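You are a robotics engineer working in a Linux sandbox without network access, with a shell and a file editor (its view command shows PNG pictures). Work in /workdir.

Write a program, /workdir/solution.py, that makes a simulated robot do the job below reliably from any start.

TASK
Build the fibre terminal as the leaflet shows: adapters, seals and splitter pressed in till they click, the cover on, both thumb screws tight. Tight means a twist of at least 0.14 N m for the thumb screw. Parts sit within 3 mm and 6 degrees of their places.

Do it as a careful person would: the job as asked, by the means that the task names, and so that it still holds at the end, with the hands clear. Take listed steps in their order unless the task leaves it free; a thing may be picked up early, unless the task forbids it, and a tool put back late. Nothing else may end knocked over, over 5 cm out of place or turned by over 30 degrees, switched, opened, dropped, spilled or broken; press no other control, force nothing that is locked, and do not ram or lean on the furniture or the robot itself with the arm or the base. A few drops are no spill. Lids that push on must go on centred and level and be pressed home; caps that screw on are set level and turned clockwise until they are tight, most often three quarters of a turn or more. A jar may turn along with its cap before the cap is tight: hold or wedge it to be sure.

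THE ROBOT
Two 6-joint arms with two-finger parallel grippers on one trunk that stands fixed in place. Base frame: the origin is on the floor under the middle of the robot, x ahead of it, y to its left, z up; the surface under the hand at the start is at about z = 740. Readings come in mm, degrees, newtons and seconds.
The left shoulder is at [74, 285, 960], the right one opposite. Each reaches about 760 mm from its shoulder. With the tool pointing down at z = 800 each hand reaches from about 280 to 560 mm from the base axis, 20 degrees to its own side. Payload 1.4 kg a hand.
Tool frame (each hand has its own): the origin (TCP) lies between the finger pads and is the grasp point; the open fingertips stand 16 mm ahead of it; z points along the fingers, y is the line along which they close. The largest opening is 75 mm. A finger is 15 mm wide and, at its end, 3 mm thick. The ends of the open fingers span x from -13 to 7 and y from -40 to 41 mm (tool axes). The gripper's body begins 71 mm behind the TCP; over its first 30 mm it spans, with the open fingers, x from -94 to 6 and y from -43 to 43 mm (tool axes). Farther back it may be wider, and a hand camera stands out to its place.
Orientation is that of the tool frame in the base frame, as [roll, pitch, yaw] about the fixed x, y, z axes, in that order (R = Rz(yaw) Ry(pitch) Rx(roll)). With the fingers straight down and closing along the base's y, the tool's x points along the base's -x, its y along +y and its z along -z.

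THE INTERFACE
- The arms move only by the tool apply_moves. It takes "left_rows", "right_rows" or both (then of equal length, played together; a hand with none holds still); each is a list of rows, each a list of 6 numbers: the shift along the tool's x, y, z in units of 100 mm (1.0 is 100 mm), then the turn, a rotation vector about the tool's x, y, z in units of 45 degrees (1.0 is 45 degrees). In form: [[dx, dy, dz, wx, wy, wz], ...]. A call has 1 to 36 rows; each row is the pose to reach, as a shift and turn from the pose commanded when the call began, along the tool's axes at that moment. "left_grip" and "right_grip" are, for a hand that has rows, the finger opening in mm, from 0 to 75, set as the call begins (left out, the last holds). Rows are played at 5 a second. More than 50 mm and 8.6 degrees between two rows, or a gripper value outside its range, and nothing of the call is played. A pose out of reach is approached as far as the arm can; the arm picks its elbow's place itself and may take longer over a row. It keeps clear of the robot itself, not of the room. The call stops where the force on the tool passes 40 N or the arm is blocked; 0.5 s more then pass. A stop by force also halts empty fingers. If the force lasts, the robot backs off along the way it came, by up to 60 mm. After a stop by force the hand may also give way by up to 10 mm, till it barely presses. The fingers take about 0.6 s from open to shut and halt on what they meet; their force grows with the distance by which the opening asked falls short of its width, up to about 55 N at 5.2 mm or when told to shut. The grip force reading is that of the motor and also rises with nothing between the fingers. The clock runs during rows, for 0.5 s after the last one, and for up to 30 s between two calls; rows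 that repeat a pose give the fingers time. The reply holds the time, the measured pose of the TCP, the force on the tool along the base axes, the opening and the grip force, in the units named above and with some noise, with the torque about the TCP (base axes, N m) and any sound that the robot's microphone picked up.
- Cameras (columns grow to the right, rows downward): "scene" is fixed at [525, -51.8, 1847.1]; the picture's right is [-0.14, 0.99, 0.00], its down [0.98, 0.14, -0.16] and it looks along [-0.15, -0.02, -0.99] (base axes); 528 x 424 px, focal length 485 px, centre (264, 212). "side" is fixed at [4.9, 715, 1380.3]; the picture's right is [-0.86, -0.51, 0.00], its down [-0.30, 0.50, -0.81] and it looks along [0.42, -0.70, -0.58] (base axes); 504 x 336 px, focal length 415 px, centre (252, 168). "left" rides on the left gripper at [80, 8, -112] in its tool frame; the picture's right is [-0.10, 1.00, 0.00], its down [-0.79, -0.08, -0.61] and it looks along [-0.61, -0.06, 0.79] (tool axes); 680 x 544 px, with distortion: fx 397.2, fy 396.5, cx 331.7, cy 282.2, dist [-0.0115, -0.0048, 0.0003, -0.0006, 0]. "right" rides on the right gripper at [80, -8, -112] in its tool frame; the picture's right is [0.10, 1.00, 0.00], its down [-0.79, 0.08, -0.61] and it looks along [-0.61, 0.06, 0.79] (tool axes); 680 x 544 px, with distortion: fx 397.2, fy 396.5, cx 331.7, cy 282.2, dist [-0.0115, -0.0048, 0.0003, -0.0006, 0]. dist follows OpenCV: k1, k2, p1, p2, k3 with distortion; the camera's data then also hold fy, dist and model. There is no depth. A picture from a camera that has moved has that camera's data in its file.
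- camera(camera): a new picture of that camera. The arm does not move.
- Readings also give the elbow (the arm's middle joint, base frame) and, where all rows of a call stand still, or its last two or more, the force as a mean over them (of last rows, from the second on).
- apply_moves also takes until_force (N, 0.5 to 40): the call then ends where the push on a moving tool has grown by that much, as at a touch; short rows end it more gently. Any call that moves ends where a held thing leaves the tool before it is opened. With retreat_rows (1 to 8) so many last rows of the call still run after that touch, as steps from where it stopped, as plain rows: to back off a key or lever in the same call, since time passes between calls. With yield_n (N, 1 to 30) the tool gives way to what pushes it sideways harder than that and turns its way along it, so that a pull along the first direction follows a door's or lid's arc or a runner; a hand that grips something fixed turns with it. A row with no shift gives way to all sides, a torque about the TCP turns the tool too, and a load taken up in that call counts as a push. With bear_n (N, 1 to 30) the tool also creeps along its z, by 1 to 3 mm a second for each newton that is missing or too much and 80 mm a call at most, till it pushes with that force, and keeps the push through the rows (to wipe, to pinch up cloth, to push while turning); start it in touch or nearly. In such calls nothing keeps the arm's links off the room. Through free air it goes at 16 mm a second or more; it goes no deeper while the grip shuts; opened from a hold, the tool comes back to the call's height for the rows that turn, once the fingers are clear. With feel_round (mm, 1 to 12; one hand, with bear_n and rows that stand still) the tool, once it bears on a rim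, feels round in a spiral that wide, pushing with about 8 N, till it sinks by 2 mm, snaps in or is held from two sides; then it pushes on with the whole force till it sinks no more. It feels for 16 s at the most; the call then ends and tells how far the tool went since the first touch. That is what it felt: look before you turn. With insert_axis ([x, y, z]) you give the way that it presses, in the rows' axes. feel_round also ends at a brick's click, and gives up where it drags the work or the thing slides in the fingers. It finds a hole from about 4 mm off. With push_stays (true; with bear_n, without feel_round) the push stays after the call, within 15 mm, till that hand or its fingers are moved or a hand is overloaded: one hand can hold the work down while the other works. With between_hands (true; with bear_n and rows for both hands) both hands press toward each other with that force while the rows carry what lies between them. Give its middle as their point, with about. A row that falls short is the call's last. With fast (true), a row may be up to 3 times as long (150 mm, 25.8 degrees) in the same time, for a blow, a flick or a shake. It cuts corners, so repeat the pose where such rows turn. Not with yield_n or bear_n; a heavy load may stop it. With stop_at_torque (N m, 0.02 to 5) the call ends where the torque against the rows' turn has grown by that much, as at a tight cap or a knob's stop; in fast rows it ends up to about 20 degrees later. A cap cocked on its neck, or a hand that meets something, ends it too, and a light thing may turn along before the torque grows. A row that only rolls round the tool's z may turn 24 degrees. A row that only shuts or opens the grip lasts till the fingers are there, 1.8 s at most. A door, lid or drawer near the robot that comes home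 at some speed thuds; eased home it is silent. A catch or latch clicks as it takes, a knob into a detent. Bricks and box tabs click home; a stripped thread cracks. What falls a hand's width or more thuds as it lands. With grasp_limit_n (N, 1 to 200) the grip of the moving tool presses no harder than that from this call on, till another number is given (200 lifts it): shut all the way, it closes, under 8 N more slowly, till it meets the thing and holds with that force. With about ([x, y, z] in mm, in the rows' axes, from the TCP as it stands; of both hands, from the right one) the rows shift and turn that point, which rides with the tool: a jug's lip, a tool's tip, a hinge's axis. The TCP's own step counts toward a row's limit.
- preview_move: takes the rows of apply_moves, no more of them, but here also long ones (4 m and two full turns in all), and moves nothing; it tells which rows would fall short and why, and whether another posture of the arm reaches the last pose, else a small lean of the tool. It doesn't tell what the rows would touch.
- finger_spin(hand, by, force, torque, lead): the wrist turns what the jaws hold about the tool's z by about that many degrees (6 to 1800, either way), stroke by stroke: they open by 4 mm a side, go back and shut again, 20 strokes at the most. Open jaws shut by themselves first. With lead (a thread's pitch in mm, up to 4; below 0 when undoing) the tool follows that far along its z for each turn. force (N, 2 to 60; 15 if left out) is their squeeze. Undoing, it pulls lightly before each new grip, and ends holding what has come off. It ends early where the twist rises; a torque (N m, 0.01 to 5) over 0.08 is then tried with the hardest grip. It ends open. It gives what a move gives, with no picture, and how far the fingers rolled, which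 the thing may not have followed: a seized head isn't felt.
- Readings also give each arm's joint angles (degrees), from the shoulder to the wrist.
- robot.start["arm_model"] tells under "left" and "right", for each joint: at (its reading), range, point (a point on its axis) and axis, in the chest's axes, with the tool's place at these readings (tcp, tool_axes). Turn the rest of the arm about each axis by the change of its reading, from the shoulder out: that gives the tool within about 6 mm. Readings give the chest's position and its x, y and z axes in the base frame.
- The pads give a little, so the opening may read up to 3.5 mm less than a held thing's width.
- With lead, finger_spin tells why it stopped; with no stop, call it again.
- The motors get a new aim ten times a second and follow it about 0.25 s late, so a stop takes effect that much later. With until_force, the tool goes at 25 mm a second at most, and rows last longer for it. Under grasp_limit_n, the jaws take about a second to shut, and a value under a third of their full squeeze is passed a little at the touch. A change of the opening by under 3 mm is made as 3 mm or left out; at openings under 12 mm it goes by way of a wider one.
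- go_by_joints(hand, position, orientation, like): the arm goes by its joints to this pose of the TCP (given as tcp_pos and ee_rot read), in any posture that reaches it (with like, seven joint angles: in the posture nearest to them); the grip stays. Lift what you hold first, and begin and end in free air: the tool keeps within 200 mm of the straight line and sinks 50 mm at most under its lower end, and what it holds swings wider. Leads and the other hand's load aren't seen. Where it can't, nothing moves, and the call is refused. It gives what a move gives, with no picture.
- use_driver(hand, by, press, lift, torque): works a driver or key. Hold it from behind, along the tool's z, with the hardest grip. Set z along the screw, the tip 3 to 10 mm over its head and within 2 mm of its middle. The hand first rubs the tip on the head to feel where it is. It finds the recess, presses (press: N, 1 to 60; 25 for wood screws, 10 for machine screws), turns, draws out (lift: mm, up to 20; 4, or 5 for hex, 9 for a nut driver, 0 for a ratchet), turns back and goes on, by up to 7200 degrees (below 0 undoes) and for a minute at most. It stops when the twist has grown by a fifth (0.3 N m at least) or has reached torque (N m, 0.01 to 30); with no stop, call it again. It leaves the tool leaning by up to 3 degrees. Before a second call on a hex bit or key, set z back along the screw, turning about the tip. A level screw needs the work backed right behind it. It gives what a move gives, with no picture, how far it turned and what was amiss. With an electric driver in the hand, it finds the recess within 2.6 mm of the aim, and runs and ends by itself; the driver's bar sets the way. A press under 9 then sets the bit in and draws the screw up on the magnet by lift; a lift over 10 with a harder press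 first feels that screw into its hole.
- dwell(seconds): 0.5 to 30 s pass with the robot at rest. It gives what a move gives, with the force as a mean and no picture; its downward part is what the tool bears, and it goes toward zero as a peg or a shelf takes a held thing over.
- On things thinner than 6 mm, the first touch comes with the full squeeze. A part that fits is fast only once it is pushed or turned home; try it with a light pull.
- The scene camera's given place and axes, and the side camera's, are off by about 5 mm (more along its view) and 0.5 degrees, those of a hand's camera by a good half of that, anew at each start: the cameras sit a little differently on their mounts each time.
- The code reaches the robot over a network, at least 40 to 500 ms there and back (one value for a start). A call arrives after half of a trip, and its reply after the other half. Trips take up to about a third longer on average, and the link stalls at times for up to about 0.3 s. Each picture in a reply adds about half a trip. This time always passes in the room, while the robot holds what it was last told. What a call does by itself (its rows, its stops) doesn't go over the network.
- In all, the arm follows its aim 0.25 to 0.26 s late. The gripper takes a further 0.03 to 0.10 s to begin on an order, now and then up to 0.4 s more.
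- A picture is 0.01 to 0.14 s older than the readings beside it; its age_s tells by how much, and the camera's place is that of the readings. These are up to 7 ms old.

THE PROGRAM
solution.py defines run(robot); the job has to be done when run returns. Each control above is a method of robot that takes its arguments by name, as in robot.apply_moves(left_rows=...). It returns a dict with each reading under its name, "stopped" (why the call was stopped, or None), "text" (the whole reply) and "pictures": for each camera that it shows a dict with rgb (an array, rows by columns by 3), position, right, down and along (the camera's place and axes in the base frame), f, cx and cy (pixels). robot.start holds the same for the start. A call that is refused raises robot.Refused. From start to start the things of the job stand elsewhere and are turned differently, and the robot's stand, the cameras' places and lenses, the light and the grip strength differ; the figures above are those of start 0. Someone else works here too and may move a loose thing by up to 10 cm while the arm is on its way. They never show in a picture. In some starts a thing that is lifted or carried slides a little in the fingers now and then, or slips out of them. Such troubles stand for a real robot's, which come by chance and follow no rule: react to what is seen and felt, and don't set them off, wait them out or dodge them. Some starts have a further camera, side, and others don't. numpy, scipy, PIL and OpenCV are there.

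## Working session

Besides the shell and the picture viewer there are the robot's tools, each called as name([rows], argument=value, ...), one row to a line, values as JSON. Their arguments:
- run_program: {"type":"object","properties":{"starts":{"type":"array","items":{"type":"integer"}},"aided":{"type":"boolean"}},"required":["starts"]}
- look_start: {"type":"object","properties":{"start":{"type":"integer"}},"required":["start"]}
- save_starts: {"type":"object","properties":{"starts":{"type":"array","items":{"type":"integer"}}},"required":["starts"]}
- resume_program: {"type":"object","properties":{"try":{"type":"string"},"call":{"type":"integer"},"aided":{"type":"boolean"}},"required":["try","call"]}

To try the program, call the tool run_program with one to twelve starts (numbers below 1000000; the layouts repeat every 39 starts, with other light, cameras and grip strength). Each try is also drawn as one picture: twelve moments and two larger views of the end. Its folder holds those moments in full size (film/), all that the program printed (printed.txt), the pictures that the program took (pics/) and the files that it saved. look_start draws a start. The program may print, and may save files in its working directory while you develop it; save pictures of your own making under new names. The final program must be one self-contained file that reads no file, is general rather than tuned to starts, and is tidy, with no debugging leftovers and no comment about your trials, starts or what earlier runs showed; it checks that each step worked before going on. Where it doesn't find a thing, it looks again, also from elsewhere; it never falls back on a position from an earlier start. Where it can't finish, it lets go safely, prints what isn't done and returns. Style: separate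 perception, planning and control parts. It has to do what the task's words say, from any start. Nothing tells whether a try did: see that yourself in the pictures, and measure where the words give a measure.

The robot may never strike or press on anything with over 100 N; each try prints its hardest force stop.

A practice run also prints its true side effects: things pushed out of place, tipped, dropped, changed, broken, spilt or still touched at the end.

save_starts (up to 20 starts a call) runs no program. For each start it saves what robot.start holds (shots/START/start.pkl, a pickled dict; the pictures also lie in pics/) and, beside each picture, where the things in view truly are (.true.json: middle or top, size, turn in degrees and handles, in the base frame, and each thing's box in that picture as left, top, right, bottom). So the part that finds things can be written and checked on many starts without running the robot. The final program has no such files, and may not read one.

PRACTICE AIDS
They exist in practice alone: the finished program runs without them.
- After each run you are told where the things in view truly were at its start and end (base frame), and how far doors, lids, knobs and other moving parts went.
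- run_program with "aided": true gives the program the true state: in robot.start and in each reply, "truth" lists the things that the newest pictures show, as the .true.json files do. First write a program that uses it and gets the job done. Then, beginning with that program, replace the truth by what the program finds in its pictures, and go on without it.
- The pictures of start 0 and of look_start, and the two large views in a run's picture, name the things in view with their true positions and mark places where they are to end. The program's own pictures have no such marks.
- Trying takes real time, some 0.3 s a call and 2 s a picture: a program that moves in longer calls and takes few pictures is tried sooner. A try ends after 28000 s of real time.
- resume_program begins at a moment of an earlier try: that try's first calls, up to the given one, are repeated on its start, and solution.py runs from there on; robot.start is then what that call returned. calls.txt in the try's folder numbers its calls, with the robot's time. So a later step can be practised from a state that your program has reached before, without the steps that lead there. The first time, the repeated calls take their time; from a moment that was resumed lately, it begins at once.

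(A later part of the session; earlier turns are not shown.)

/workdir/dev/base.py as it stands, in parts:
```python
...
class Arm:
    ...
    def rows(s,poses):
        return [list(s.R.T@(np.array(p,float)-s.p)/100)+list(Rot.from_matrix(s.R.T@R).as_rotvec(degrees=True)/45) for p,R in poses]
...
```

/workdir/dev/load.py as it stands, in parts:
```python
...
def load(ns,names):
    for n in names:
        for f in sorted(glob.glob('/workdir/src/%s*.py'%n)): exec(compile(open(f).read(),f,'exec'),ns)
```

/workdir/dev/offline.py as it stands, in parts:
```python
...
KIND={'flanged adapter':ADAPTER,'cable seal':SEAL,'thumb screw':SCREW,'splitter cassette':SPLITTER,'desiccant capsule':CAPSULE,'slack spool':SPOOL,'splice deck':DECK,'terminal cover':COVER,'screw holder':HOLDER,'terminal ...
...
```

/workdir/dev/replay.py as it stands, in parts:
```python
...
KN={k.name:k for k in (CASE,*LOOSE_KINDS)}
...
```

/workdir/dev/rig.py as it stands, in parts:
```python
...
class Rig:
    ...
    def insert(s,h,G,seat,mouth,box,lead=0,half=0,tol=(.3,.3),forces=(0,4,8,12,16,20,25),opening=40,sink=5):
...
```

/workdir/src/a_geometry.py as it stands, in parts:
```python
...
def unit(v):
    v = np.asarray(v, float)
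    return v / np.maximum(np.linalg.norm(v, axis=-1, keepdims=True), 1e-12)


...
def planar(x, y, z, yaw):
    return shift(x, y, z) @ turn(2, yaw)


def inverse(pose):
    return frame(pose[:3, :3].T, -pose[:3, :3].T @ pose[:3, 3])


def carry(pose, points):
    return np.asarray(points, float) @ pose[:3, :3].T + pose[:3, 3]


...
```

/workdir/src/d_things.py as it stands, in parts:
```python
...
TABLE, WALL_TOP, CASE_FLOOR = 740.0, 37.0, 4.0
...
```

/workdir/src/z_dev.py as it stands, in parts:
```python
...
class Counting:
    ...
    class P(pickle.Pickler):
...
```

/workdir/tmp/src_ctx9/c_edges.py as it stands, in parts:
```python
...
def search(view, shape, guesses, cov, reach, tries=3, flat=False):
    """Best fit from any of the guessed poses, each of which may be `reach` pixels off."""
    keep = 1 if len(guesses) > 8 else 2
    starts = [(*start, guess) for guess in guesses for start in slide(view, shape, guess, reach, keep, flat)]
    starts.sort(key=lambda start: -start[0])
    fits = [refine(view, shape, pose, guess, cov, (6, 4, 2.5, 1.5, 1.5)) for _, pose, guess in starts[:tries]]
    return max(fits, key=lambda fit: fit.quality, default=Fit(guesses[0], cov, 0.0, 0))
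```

View /workdir/tmp/a.png

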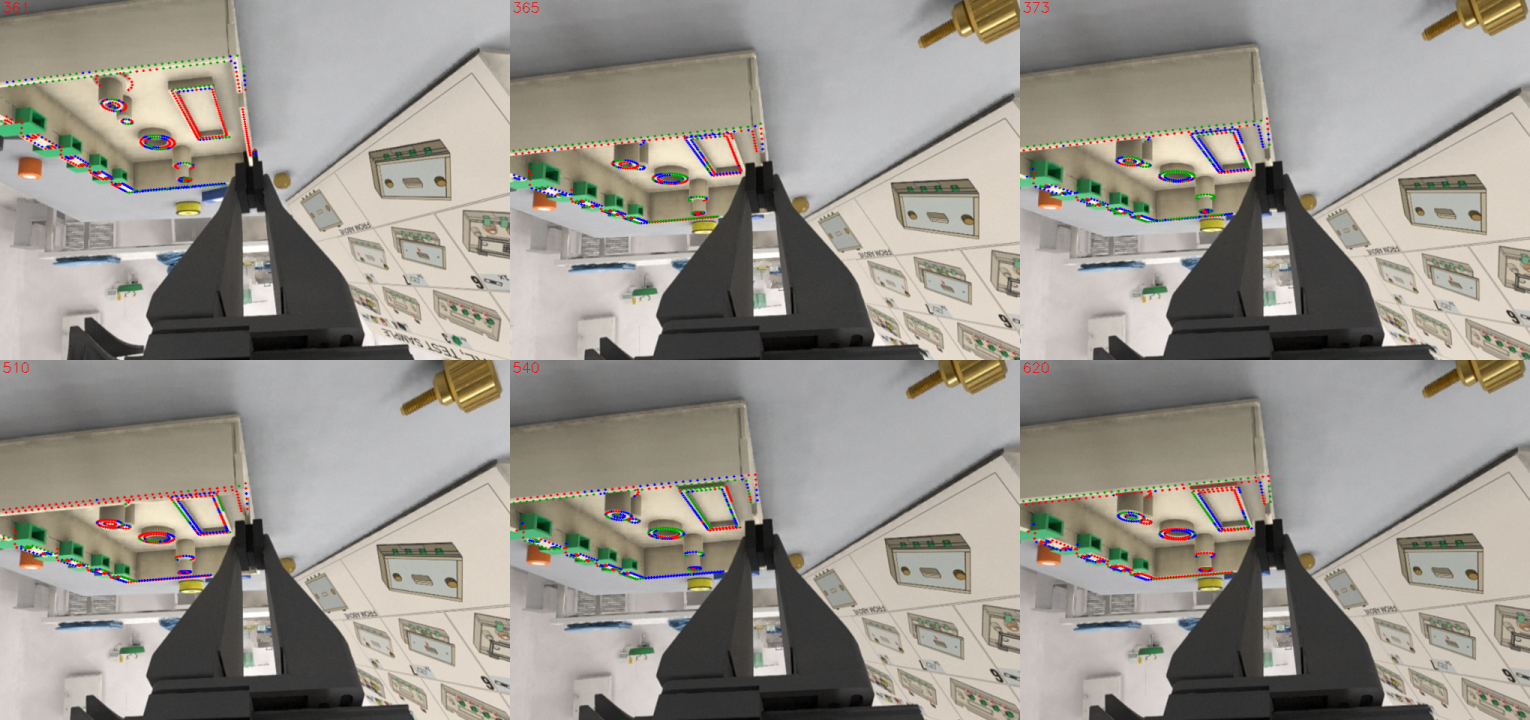

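```bash
cd /workdir && cat tmp/s3.py; cat dev/replay.py; python - <<'E'
import pickle
d=pickle.load(open('/workdir/runs/037_start7/views/365.pkl','rb'))
for t in d['truth'][:20]: print(t)
E
```

```text
import sys; sys.path.insert(0,'/workdir/dev')
from replay import *
run=sys.argv[1];a,b=int(sys.argv[2]),int(sys.argv[3])
MID={'screw':15,'seal':8.22,'adapter':4.65,'spool':9,'capsule':9,'splitter':7.75,'deck':6,'cover':17.5}
for n in views(run):
    if not a<=n<=b: continue
    d=pickle.load(open(rundir(run)+'/views/%d.pkl'%n,'rb'))
    if not d['load'] or d['load'][0]=='case': continue
    k=KN[d['load'][0]];ts=d['truth']
    tool=d['pose']@inverse(d['mount']);P=tool@d['load'][1]
    mine=carry(inverse(d['case'])@P,(0,0,MID[k.name]))
    cs=[t for t in ts if t['name']=='terminal case'];cv=[t for t in ts if t['name']=='terminal cover']
    c=[t for t in ts if KIND.get(t['name']) is k];
    if not cs or not c: print(n,'no truth',[t['name'] for t in ts]);continue
    C=planar(*cs[0]['centre'][:2],TABLE,cs[0]['yaw'])
    t=min(c,key=lambda t:np.linalg.norm(t['centre']-P[:3,3]))
    true=carry(inverse(C),np.array(t['centre']))
    sight=(inverse(d['case'])[:3,:3]@unit(P[:3,3]-d['pose'][:3,3]))
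    print(n,k.name,'mine',mine,'true-mine',true-mine,'tilt',t['tilt'],round(angle_between(P[:3,2],Z),1),'foot',t['foot_top_z'],'sight',sight, [ (x['centre'],x['foot_top_z']) for x in cv if k is SCREW][:0])
import sys; sys.path.insert(0,'/workdir/dev')
from offline import *
import offline
from PIL import Image
def rundir(run): return (glob.glob('/workdir/runs/%s'%run)+glob.glob('/workdir/runs/%s*'%run))[0]
def picture(run,n):
    f=glob.glob(rundir(run)+'/pics/%03d_*.png'%n)[0];p=json.load(open(f[:-4]+'.json'));p['rgb']=np.array(Image.open(f).convert('RGB'));return p
def views(run): return sorted(int(os.path.basename(f)[:-4]) for f in glob.glob(rundir(run)+'/views/*.pkl'))
def view(run,n):
    d=pickle.load(open(rundir(run)+'/views/%d.pkl'%n,'rb'));c=Calibration();c.state=d['state']
    p=d['picture']
    if 'png' in p: p['rgb']=cv2.imdecode(p['png'],1)
    else: p['rgb']=np.array(Image.open([f for f in sorted(glob.glob(rundir(run)+'/pics/*t.png')) if '/000_' not in f][views(run).index(n)]).convert('RGB'))
    v=HandView(p,c,d['hand'],d['joints'],d['mount'],d['width']);v.pose=d['pose'];v.tag='v%d'%n;v.d=d
    if d['load']: v.hide_on_tool(carry(d['load'][1],[k for k in (CASE,*LOOSE_KINDS) if k.name==d['load'][0]][0].points))
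    return v
def bgr(v): return np.ascontiguousarray(v.rgb.astype(np.uint8)[:,:,::-1])
from viz import overlay
KN={k.name:k for k in (CASE,*LOOSE_KINDS)}
def held_crop(run,n,r=70,S=3,g=0.7,mark=True):
    v=view(run,n);d=v.d;k=KN[d['load'][0]];P=inverse(v.mount)@d['load'][1];c=v.project(carry(P,k.points)).mean(0)
    v=HandView(d['picture'],Calibration(),d['hand'],d['joints'],d['mount'],d['width']);v.pose=d['pose']
    im=overlay(vars(offline),v,[(k.shape,P)] if mark else [],S,(c[0]-r,c[1]-r,c[0]+r,c[1]+r),g);cv2.putText(im,str(n),(3,16),0,0.6,(0,0,255));return im
{'name': 'terminal case', 'centre': [459.0, -83.0, 758.0], 'size': [190.0, 140.0, 37.0], 'yaw': -75.0, 'tilt': 0, 'foot_top_z': [740.0, 777.0]}
{'name': 'slack spool', 'centre': [486.0, -415.0, 749.0], 'size': [43.0, 43.0, 18.0], 'yaw': -164.0, 'tilt': 0, 'foot_top_z': [740.0, 758.0]}
{'name': 'desiccant capsule', 'centre': [324.0, -193.0, 749.0], 'size': [20.0, 20.0, 18.0], 'yaw': -157.0, 'tilt': 0, 'foot_top_z': [740.0, 758.0]}
{'name': 'splice deck', 'centre': [374.0, 123.0, 746.0], 'size': [164.0, 52.0, 12.0], 'yaw': 64.0, 'tilt': 0, 'foot_top_z': [740.0, 752.0]}
{'name': 'terminal cover', 'centre': [541.0, 259.0, 757.0], 'size': [190.0, 140.0, 35.0], 'yaw': 95.0, 'tilt': 0, 'foot_top_z': [740.0, 775.0], 'handles': [[541.0, 259.0, 765.0]]}
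{'name': 'flanged adapter', 'centre': [410.0, -152.0, 772.0], 'size': [22.0, 27.0, 10.0], 'yaw': 105.0, 'tilt': 0, 'foot_top_z': [767.0, 776.0]}
{'name': 'flanged adapter', 'centre': [391.0, -83.0, 772.0], 'size': [22.0, 27.0, 10.0], 'yaw': 105.0, 'tilt': 1, 'foot_top_z': [767.0, 777.0]}
{'name': 'flanged adapter', 'centre': [382.0, -48.0, 772.0], 'size': [22.0, 27.0, 10.0], 'yaw': 105.0, 'tilt': 0, 'foot_top_z': [767.0, 776.0]}
{'name': 'flanged adapter', 'centre': [401.0, -118.0, 772.0], 'size': [22.0, 27.0, 10.0], 'yaw': -75.0, 'tilt': 0, 'foot_top_z': [767.0, 776.0]}
{'name': 'cable seal', 'centre': [506.0, -5.0, 793.0], 'size': [22.0, 13.0, 16.0], 'yaw': -75.0, 'tilt': 18, 'foot_top_z': [782.0, 804.0]}
{'name': 'cable seal', 'centre': [541.0, -123.0, 768.0], 'size': [22.0, 13.0, 16.0], 'yaw': -75.0, 'tilt': 0, 'foot_top_z': [760.0, 777.0]}
{'name': 'splitter cassette', 'centre': [540.0, -316.0, 748.0], 'size': [70.0, 22.0, 16.0], 'yaw': -140.0, 'tilt': 0, 'foot_top_z': [740.0, 756.0]}
{'name': 'thumb screw', 'centre': [618.0, -247.0, 750.0], 'size': [22.0, 21.0, 30.0], 'yaw': -135.0, 'tilt': 90, 'foot_top_z': [740.0, 761.0]}
{'name': 'thumb screw', 'centre': [570.0, 62.0, 750.0], 'size': [22.0, 21.0, 30.0], 'yaw': 150.0, 'tilt': 90, 'foot_top_z': [740.0, 761.0]}
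{'name': 'screw holder', 'centre': [330.0, -90.0, 749.0], 'size': [90.0, 32.0, 19.0], 'yaw': -90.0, 'tilt': 0, 'foot_top_z': [740.0, 759.0]}
{'name': 'leaflet', 'centre': [762.0, -197.0, 873.0], 'size': [420.0, 193.0, 265.0], 'yaw': -88.0, 'tilt': 0, 'foot_top_z': [740.0, 1005.0]}
```

```bash
cd /workdir && python tmp/s3.py 037_start7 355 625 | cut -c1-130; python tmp/s3.py 037_start8 400 640 | grep seal | cut -c1-130; grep -h "HOP seal" runs/03[47]*/log.txt | grep -v None | sed -E 's/ +/ /g' | cut -c1-140
```

```text
359 seal mine [  12.39 -186.69   56.74] true-mine [ 1.49  2.83 -1.74] tilt 0 0.1 foot [787.0, 803.0] sight [ 0.15 -0.8  -0.59] []
361 seal mine [-61.99  68.97  86.56] true-mine [-3.05  1.26  0.44] tilt 18 20.1 foot [815.0, 838.0] sight [ 0.95 -0.04 -0.31] []
365 seal mine [-61.85  67.6   53.52] true-mine [-1.33 -2.01 -0.52] tilt 18 19.9 foot [782.0, 804.0] sight [ 0.95 -0.04 -0.31] []
373 seal mine [-58.94  68.83  54.73] true-mine [-2.49 -0.6  -0.73] tilt 18 20.3 foot [783.0, 806.0] sight [ 0.95 -0.04 -0.31] []
381 seal mine [-60.59  67.68  51.31] true-mine [-3.04  0.09 -0.31] tilt 18 19.9 foot [780.0, 802.0] sight [ 0.95 -0.04 -0.31] []
386 seal mine [-58.16  69.21  54.85] true-mine [-2.75  0.95  0.15] tilt 18 20.4 foot [784.0, 807.0] sight [ 0.95 -0.04 -0.3 ] []
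395 seal mine [-62.6  66.4  52.9] true-mine [-4.18  1.19  0.1 ] tilt 18 19.6 foot [782.0, 804.0] sight [ 0.95 -0.04 -0.32] []
402 seal mine [-61.09  69.13  53.56] true-mine [-2.27 -0.38  0.44] tilt 18 20.3 foot [783.0, 806.0] sight [ 0.95 -0.03 -0.31] []
410 seal mine [-60.95  68.19  56.47] true-mine [-3.64 -0.15 -0.47] tilt 18 20.1 foot [785.0, 808.0] sight [ 0.95 -0.04 -0.31] []
419 seal mine [-60.14  71.62  51.16] true-mine [-3.41  0.28 -0.16] tilt 18 20.1 foot [780.0, 802.0] sight [ 0.95 -0.04 -0.31] []
433 seal mine [-60.67  66.84  49.94] true-mine [-2.25 -0.29  0.06] tilt 18 19.9 foot [779.0, 801.0] sight [ 0.95 -0.04 -0.31] []
440 seal mine [-60.85  68.68  55.8 ] true-mine [-2.   2.4  0.2] tilt 18 20.3 foot [785.0, 808.0] sight [ 0.95 -0.04 -0.31] []
446 seal mine [-62.13  68.2   53.6 ] true-mine [-2.22  1.23 -0.6 ] tilt 18 20.2 foot [782.0, 805.0] sight [ 0.95 -0.04 -0.31] []
452 seal mine [-58.37  71.54  55.71] true-mine [-2.    0.91  0.29] tilt 18 20.4 foot [785.0, 808.0] sight [ 0.95 -0.03 -0.3 ] []
461 seal mine [-62.48  65.81  52.03] true-mine [-2.7   0.74 -0.03] tilt 17 19.6 foot [781.0, 803.0] sight [ 0.95 -0.04 -0.32] []
472 seal mine [-58.43  67.5   53.31] true-mine [-2.08  0.82  0.69] tilt 18 20.4 foot [782.0, 805.0] sight [ 0.95 -0.04 -0.3 ] []
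479 seal mine [-64.23  67.62  52.05] true-mine [-2.6   0.43 -0.05] tilt 18 19.8 foot [781.0, 803.0] sight [ 0.95 -0.05 -0.31] []
489 seal mine [-136.66   32.84   52.58] true-mine [-0.53  0.26  0.42] tilt 3 0.5 foot [784.0, 802.0] sight [ 0.24  0.74 -0.62] []
504 seal mine [-134.01   41.41   56.12] true-mine [-0.02 -0.89  0.88] tilt 0 0.1 foot [788.0, 805.0] sight [ 0.27  0.76 -0.59] []
506 seal mine [-55.95  70.09  87.22] true-mine [-1.81  0.57 -0.22] tilt 17 19.8 foot [816.0, 839.0] sight [ 0.95 -0.04 -0.32] []
510 seal mine [-61.75  70.16  52.65] true-mine [-3.57 -0.46 -1.65] tilt 18 20.2 foot [780.0, 802.0] sight [ 0.95 -0.04 -0.31] []
516 seal mine [-61.36  71.92  56.97] true-mine [-1.9   1.35  1.03] tilt 18 20.1 foot [787.0, 809.0] sight [ 0.95 -0.03 -0.32] []
533 seal mine [-61.33  68.16  52.71] true-mine [-3.3   0.31  0.29] tilt 17 19.8 foot [782.0, 804.0] sight [ 0.95 -0.04 -0.32] []
540 seal mine [-59.89  69.81  56.43] true-mine [-2.68  2.22  0.57] tilt 18 20.1 foot [786.0, 808.0] sight [ 0.95 -0.04 -0.32] []
546 seal mine [-65.02  66.64  48.17] true-mine [-2.77  1.69 -0.17] tilt 17 19.4 foot [777.0, 799.0] sight [ 0.94 -0.04 -0.33] []
554 seal mine [-60.47  66.47  51.83] true-mine [-2.92  2.69  0.17] tilt 18 20.2 foot [781.0, 803.0] sight [ 0.95 -0.04 -0.31] []
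564 seal mine [-61.68  70.31  54.43] true-mine [-2.81  2.28  0.57] tilt 18 20.3 foot [783.0, 806.0] sight [ 0.95 -0.04 -0.31] []
571 seal mine [-60.64  72.05  56.14] true-mine [-2.34  2.18  0.86] tilt 18 20.3 foot [785.0, 808.0] sight [ 0.95 -0.04 -0.31] []
579 seal mine [-62.32  66.55  52.31] true-mine [-2.32  1.92  0.69] tilt 17 19.7 foot [781.0, 804.0] sight [ 0.95 -0.03 -0.32] []
589 seal mine [-59.45  67.34  53.89] true-mine [-2.71  2.5   1.11] tilt 17 19.9 foot [783.0, 806.0] sight [ 0.95 -0.04 -0.32] []
599 seal mine [-63.76  66.97  52.64] true-mine [-2.8   2.05  0.36] tilt 18 20.0 foot [782.0, 804.0] sight [ 0.95 -0.04 -0.32] []
605 seal mine [-57.55  71.52  54.3 ] true-mine [-2.82  0.93  0.7 ] tilt 18 20.5 foot [784.0, 806.0] sight [ 0.95 -0.03 -0.31] []
613 seal mine [-61.44  66.44  50.93] true-mine [-3.46  1.07 -0.93] tilt 17 19.8 foot [779.0, 802.0] sight [ 0.95 -0.04 -0.32] []
620 seal mine [-59.67  68.3   55.41] true-mine [-1.8   0.3   1.59] tilt 18 20.1 foot [785.0, 808.0] sight [ 0.95 -0.04 -0.32] []
402 seal mine [60.55 68.06 54.25] true-mine [-3.55  0.94  0.75] tilt 19 19.9 foot [783.0, 806.0] sight [ 0.79  0.04 -0.61] []
201 HOP seal right cost=0.24 at=[ 406.25 -274.34 750.29] rolls=[0 0] tilt=0.0 askew=False goal=1 to=[492.95 -94.85]
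256 HOP seal left cost=0.59 at=[317.99 48.11 748.62] rolls=[0 0] tilt=12.0 askew=False goal=0 to=[493.55 23.89]
333 HOP seal right cost=0.0 at=[ 458.93 -127.38 749.09] rolls=[0 0] tilt=0.0 askew=False goal=0 to=[ 546.9 -260.92]
402 HOP seal right cost=0.1 at=[ 409.3 -157.19 748.87] rolls=[0 0] tilt=0.0 askew=False goal=0 to=[ 547.17 -380.96]
293 HOP seal right cost=0.0 at=[ 467.97 -162.53 748.67] rolls=[0 0] tilt=0.0 askew=False goal=1 to=[348.83 -15.14]
346 HOP seal right cost=0.31 at=[ 468.1 -162.43 748.41] rolls=[0 0] tilt=0.0 askew=False goal=0 to=[ 289.05 -119.48]
353 HOP seal right cost=1.77 at=[ 438.18 -333.48 749.89] rolls=[0 0] tilt=-12.0 askew=False goal=1 to=[ 540.99 -136.77]
436 HOP seal left cost=2.0 at=[477.8 52.95 749.02] rolls=[0 0] tilt=24.0 askew=False goal=0 to=[510.35 -20.48]
326 HOP seal right cost=0.0 at=[ 429.17 -146.59 748.91] rolls=[0 0] tilt=0.0 askew=False goal=0 to=[ 465.15 -221.44]
413 HOP seal right cost=0.0 at=[ 457.77 -411.66 748.89] rolls=[0 0] tilt=0.0 askew=False goal=0 to=[ 465.7 -342.78]
284 HOP seal right cost=0.0 at=[428.55 -56.96 749.8 ] rolls=[0 0] tilt=0.0 askew=False goal=1 to=[ 482.66 -217.83]
366 HOP seal right cost=0.03 at=[448.01 -95.88 749.28] rolls=[0 0] tilt=0.0 askew=False goal=0 to=[ 365.75 -249.31]
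279 HOP seal right cost=0.0 at=[377.46 54.93 749.53] rolls=[0 0] tilt=0.0 askew=False goal=0 to=[ 475.18 -369.12]
276 HOP seal right cost=0.25 at=[358.51 56.34 748.29] rolls=[0 0] tilt=0.0 askew=False goal=0 to=[ 308.3 -380.01]
338 HOP seal right cost=0.28 at=[ 488.05 -247.32 748.92] rolls=[0 0] tilt=0.0 askew=False goal=0 to=[ 306.9 -258.5]
266 HOP seal right cost=0.88 at=[ 458.74 -303.3 749.19] rolls=[0 0] tilt=0.0 askew=False goal=1 to=[ 540.56 -119.5 ]
346 HOP seal left cost=2.11 at=[ 283.89 -142.73 748.77] rolls=[0 0] tilt=24.0 askew=False goal=0 to=[508.92 -4.67]
494 HOP seal left cost=2.77 at=[462.44 60.54 746.89] rolls=[0 0] tilt=24.0 askew=False goal=0 to=[508.46 -3.81]
282 HOP seal right cost=0.0 at=[ 427.78 -382.19 748.13] rolls=[0 0] tilt=0.0 askew=False goal=0 to=[ 389.15 -239.04]
353 HOP seal right cost=0.0 at=[ 417.91 -331.43 748.43] rolls=[0 0] tilt=0.0 askew=False goal=0 to=[ 390.45 -120.76]
```

```bash
cd /workdir && cat > tmp/s9.py <<'E'
import sys,re; sys.path.insert(0,'/workdir/dev')
from replay import *
MID={'screw':15,'seal':8.22,'adapter':4.65,'spool':9,'capsule':9,'splitter':7.75,'deck':6,'cover':17.5}
kind=sys.argv[1]
for d0 in sorted(sum((glob.glob('/workdir/runs/%s*'%p) for p in sys.argv[2:]),[])):
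    L=open(d0+'/log.txt').read().splitlines();cur=None;last=None;rows=[]
    for l in L:
        if ' HOP ' in l: cur=l.split()[2];rows.append([re.search(r'tilt=(\S+)',l).group(1)]) if cur==kind and 'None' not in l else None
        if ' held ' in l: last=int(l.split()[0])
        if ' tap ' in l and cur==kind: rows[-1].append(last)
    for r in rows:
        out=[]
        for n in r[1:]:
            d=pickle.load(open(d0+'/views/%d.pkl'%n,'rb'));k=KN[kind];ts=d['truth']
            if not ts: continue
            tool=d['pose']@inverse(d['mount']);P=tool@d['load'][1]
            mine=carry(inverse(d['case'])@P,(0,0,MID[kind]))
            cs=[t for t in ts if t['name']=='terminal case'];c=[t for t in ts if KIND.get(t['name']) is k]
            if not cs or not c: continue
            C=planar(*cs[0]['centre'][:2],TABLE,cs[0]['yaw']);t=min(c,key=lambda t:np.linalg.norm(t['centre']-P[:3,3]))
            e=carry(inverse(C),np.array(t['centre']))-mine
            if np.linalg.norm(e)>20: continue
            s=np.sign((inverse(d['case'])@P)[0,0]);out.append(e*[s,s,1]);sight=(inverse(d['case'])[:3,:3]@unit(P[:3,3]-d['pose'][:3,3]))*[s,s,1]
        if out: print(d0.split('/')[-1],'tilt',r[0],'taps',len(r)-1,'err',np.mean(out,0).round(1),'sight',sight.round(1))
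E
python tmp/s9.py seal 033 034 037; python tmp/s9.py adapter 034 037 | awk '{print $1,$3,$5,$7,$8,$9,$10,$11,$12,$13,$14,$15}'
```

```text
033_start1 tilt 0.0 taps 1 err [-1.  -0.6 -0.5] sight [ 0.8  0.  -0.6]
033_start1 tilt 24.0 taps 6 err [-2.2  0.1  0.2] sight [ 1.  -0.1 -0.3]
033_start12 tilt 0.0 taps 2 err [-4.   0.9  0.8] sight [ 0.8 -0.  -0.6]
033_start12 tilt 12.0 taps 1 err [-2.5 -1.9 -0.9] sight [ 0.9  0.1 -0.5]
033_start18 tilt 0.0 taps 3 err [-1.  -0.1 -0.6] sight [ 0.8  0.1 -0.6]
033_start18 tilt 12.0 taps 1 err [-1.2  0.3 -0.3] sight [ 0.9 -0.  -0.5]
033_start25 tilt 0.0 taps 7 err [-0.5 -0.5 -0.8] sight [ 0.8  0.  -0.6]
033_start25 tilt 0.0 taps 1 err [-1.6 -0.3 -0.8] sight [ 0.8  0.  -0.6]
033_start9 tilt 0.0 taps 6 err [-0.1  0.1 -0.6] sight [ 0.8  0.  -0.6]
033_start9 tilt -12.0 taps 1 err [-1.5  0.7 -0.5] sight [ 0.6  0.  -0.8]
034_start18 tilt 0.0 taps 2 err [-0.9 -1.1 -0.4] sight [ 0.8  0.1 -0.6]
034_start18 tilt 12.0 taps 3 err [-3.1 -0.5  0.3] sight [ 0.9 -0.  -0.5]
034_start25 tilt 0.0 taps 1 err [ 1.1  0.3 -1.1] sight [ 0.8  0.  -0.6]
034_start25 tilt 0.0 taps 1 err [-0.2 -0.9  0.4] sight [ 0.8  0.  -0.6]
034_start3 tilt 0.0 taps 1 err [-1.   0.5 -0.9] sight [ 0.8  0.  -0.6]
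034_start3 tilt 0.0 taps 1 err [-2.  -0.9 -0.2] sight [ 0.8  0.  -0.6]
034_start5 tilt -12.0 taps 3 err [ 0.1  0.3 -0.7] sight [ 0.7  0.1 -0.7]
034_start5 tilt 24.0 taps 6 err [-3.6  0.8  0.1] sight [ 0.9 -0.  -0.3]
034_start6 tilt 0.0 taps 3 err [-0.8 -0.2 -0.9] sight [ 0.8  0.1 -0.6]
034_start6 tilt 0.0 taps 2 err [-0.9 -0.1 -0.9] sight [ 0.8  0.1 -0.6]
037_start10 tilt 0.0 taps 1 err [-0.2  0.9 -1.3] sight [ 0.8  0.  -0.6]
037_start10 tilt 0.0 taps 1 err [-0.6 -0.2 -0.1] sight [ 0.8  0.  -0.6]
037_start2 tilt 0.0 taps 2 err [-2.4  0.2  0.5] sight [ 0.8  0.  -0.6]
037_start4 tilt 0.0 taps 1 err [-0.7  0.1 -0.8] sight [ 0.8  0.  -0.6]
037_start4 tilt 0.0 taps 1 err [-1.4 -0.5 -0.7] sight [ 0.8  0.  -0.6]
037_start7 tilt 0.0 taps 1 err [-0.9 -0.6 -0.2] sight [ 0.8  0.  -0.6]
037_start7 tilt 24.0 taps 15 err [-2.6  0.4 -0.1] sight [ 0.9 -0.  -0.3]
037_start7 tilt 24.0 taps 14 err [-2.7  1.5  0.4] sight [ 0.9 -0.  -0.3]
037_start8 tilt 0.0 taps 1 err [-1.5  0.6  1. ] sight [ 0.8  0.  -0.6]
037_start8 tilt 0.0 taps 4 err [-2.8  0.5  1. ] sight [ 0.8  0.  -0.6]
034_start18 0.0 1 [-1.6 0.7 -1. ] sight [ 0.8 0.1 -0.7]
034_start18 0.0 1 [-1. 0.2 -0.2] sight [ 0.7 0.1 -0.7] 
034_start18 0.0 1 [-2.1 -1.8 -0.2] sight [ 0.8 0.1 -0.7] 
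034_start18 -12.0 1 [-0.5 -1.1 -1.1] sight [ 0.6 0.1 -0.8] 
034_start2 12.0 2 [-0.5 -0.2 -0.5] sight [ 0.9 -0.1 -0.5] 
034_start2 12.0 8 [-0.8 0.3 -0.3] sight [ 0.9 -0.1 -0.5] 
034_start2 24.0 3 [-1.1 -0.3 -0.6] sight [ 0.9 -0.1 -0.3] 
034_start25 0.0 1 [-0.7 0.5 -1.2] sight [ 0.7 0. -0.7] 
034_start25 0.0 1 [-0.1 -0.4 -1. ] sight [ 0.7 0. -0.7]
034_start25 24.0 3 [ 0.8 0.2 -0.5] sight [ 0.9 0.1 -0.4]
034_start25 0.0 2 [-0.8 -0.7 -0.9] sight [ 0.7 0.1 -0.7] 
034_start3 12.0 1 [ 1.2 0.2 -1.6] sight [ 0.9 0. -0.5]
034_start3 0.0 2 [-0.1 0.2 -0.5] sight [ 0.7 0. -0.7] 
034_start3 0.0 1 [-1.4 0.8 -0.2] sight [ 0.7 0. -0.7] 
034_start3 24.0 1 [-0. 0.8 -0.6] sight [ 0.9 0. -0.3] 
034_start5 0.0 1 [-1. 0.4 -0.2] sight [ 0.7 0.1 -0.7] 
034_start5 0.0 2 [ 0.3 -0.6 -0.5] sight [ 0.7 0.1 -0.7]
034_start5 0.0 1 [ 0.2 -0.2 -0.2] sight [ 0.8 0.1 -0.7]
034_start5 0.0 2 [ 0.7 -0.1 -1.4] sight [ 0.8 0.1 -0.7]
034_start6 0.0 1 [-0.2 0.1 -2.1] sight [ 0.7 0.1 -0.7] 
034_start6 0.0 2 [ 0.7 -0.3 -1.3] sight [ 0.7 0.1 -0.7]
034_start6 0.0 1 [ 1.3 0.9 -0.6] sight [ 0.7 0.1 -0.7]
034_start6 0.0 1 [-0.1 0. -0.4] sight [ 0.7 0.1 -0.7] 
037_start10 0.0 1 [ 0.8 1.1 -2. ] sight [ 0.7 0.1
037_start10 -12.0 1 [ 0.3 0.8 -1.2] sight [ 0.6 0. -0.8]
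037_start10 24.0 1 [ 0.4 -0. -1.2] sight [ 0.9 0.1 -0.4]
037_start10 0.0 1 [-0.2 0.1 -0.3] sight [ 0.7 0. -0.7] 
037_start11 0.0 1 [ 1.2 -0.6 -1.6] sight [ 0.7 -0. -0.7]
037_start11 0.0 2 [ 0.2 0.5 -1.2] sight [ 0.7 -0. -0.7]
037_start11 12.0 1 [ 0.6 -0.9 -0.9] sight [ 0.8 -0. -0.5]
037_start11 24.0 1 [ 0.5 -1.2 -1.3] sight [ 0.9 -0. -0.4]
037_start2 0.0 1 [-2.8 0.1 -0.2] sight [ 0.7 0.1 -0.7] 
037_start2 0.0 1 [-1.8 0.4 1.3] sight [ 0.7 0. -0.7] 
037_start2 0.0 1 [-1.8 -1.1 1.1] sight [ 0.7 0. -0.7] 
037_start2 0.0 1 [-2.2 2.2 0.5] sight [ 0.7 0. -0.7] 
037_start4 0.0 1 [-1.3 -0.1 -0.7] sight [ 0.7 0. -0.7] 
037_start4 0.0 2 [-0.6 -0.2 -0.9] sight [ 0.7 0. -0.7] 
037_start4 0.0 1 [ 1.1 0.5 -1.5] sight [ 0.7 0. -0.7]
037_start4 12.0 1 [ 1.1 0.2 -1.2] sight [ 0.8 0. -0.5]
037_start7 0.0 2 [-1.3 -0.1 -0. ] sight [ 0.7 0.1 -0.7]
037_start7 0.0 2 [-0.1 -0.1 -1. ] sight [ 0.7 0.1 -0.7]
037_start7 -12.0 1 [ 0.6 -0.2 0.1] sight [ 0.6 0. -0.8]
037_start7 -12.0 2 [ 0.7 0.5 -0.5] sight [ 0.6 0. -0.8]
037_start8 12.0 1 [-0.3 0.2 -0.8] sight [ 0.9 0. -0.5] 
037_start8 12.0 1 [-1.2 -0.2 -0.7] sight [ 0.9 0. -0.5] 
037_start8 24.0 2 [-0.2 0.5 -0.6] sight [ 1. 0. -0.3] 
037_start8 12.0 1 [-0.8 -0.2 -0.7] sight [ 0.9 0. -0.5] 
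```

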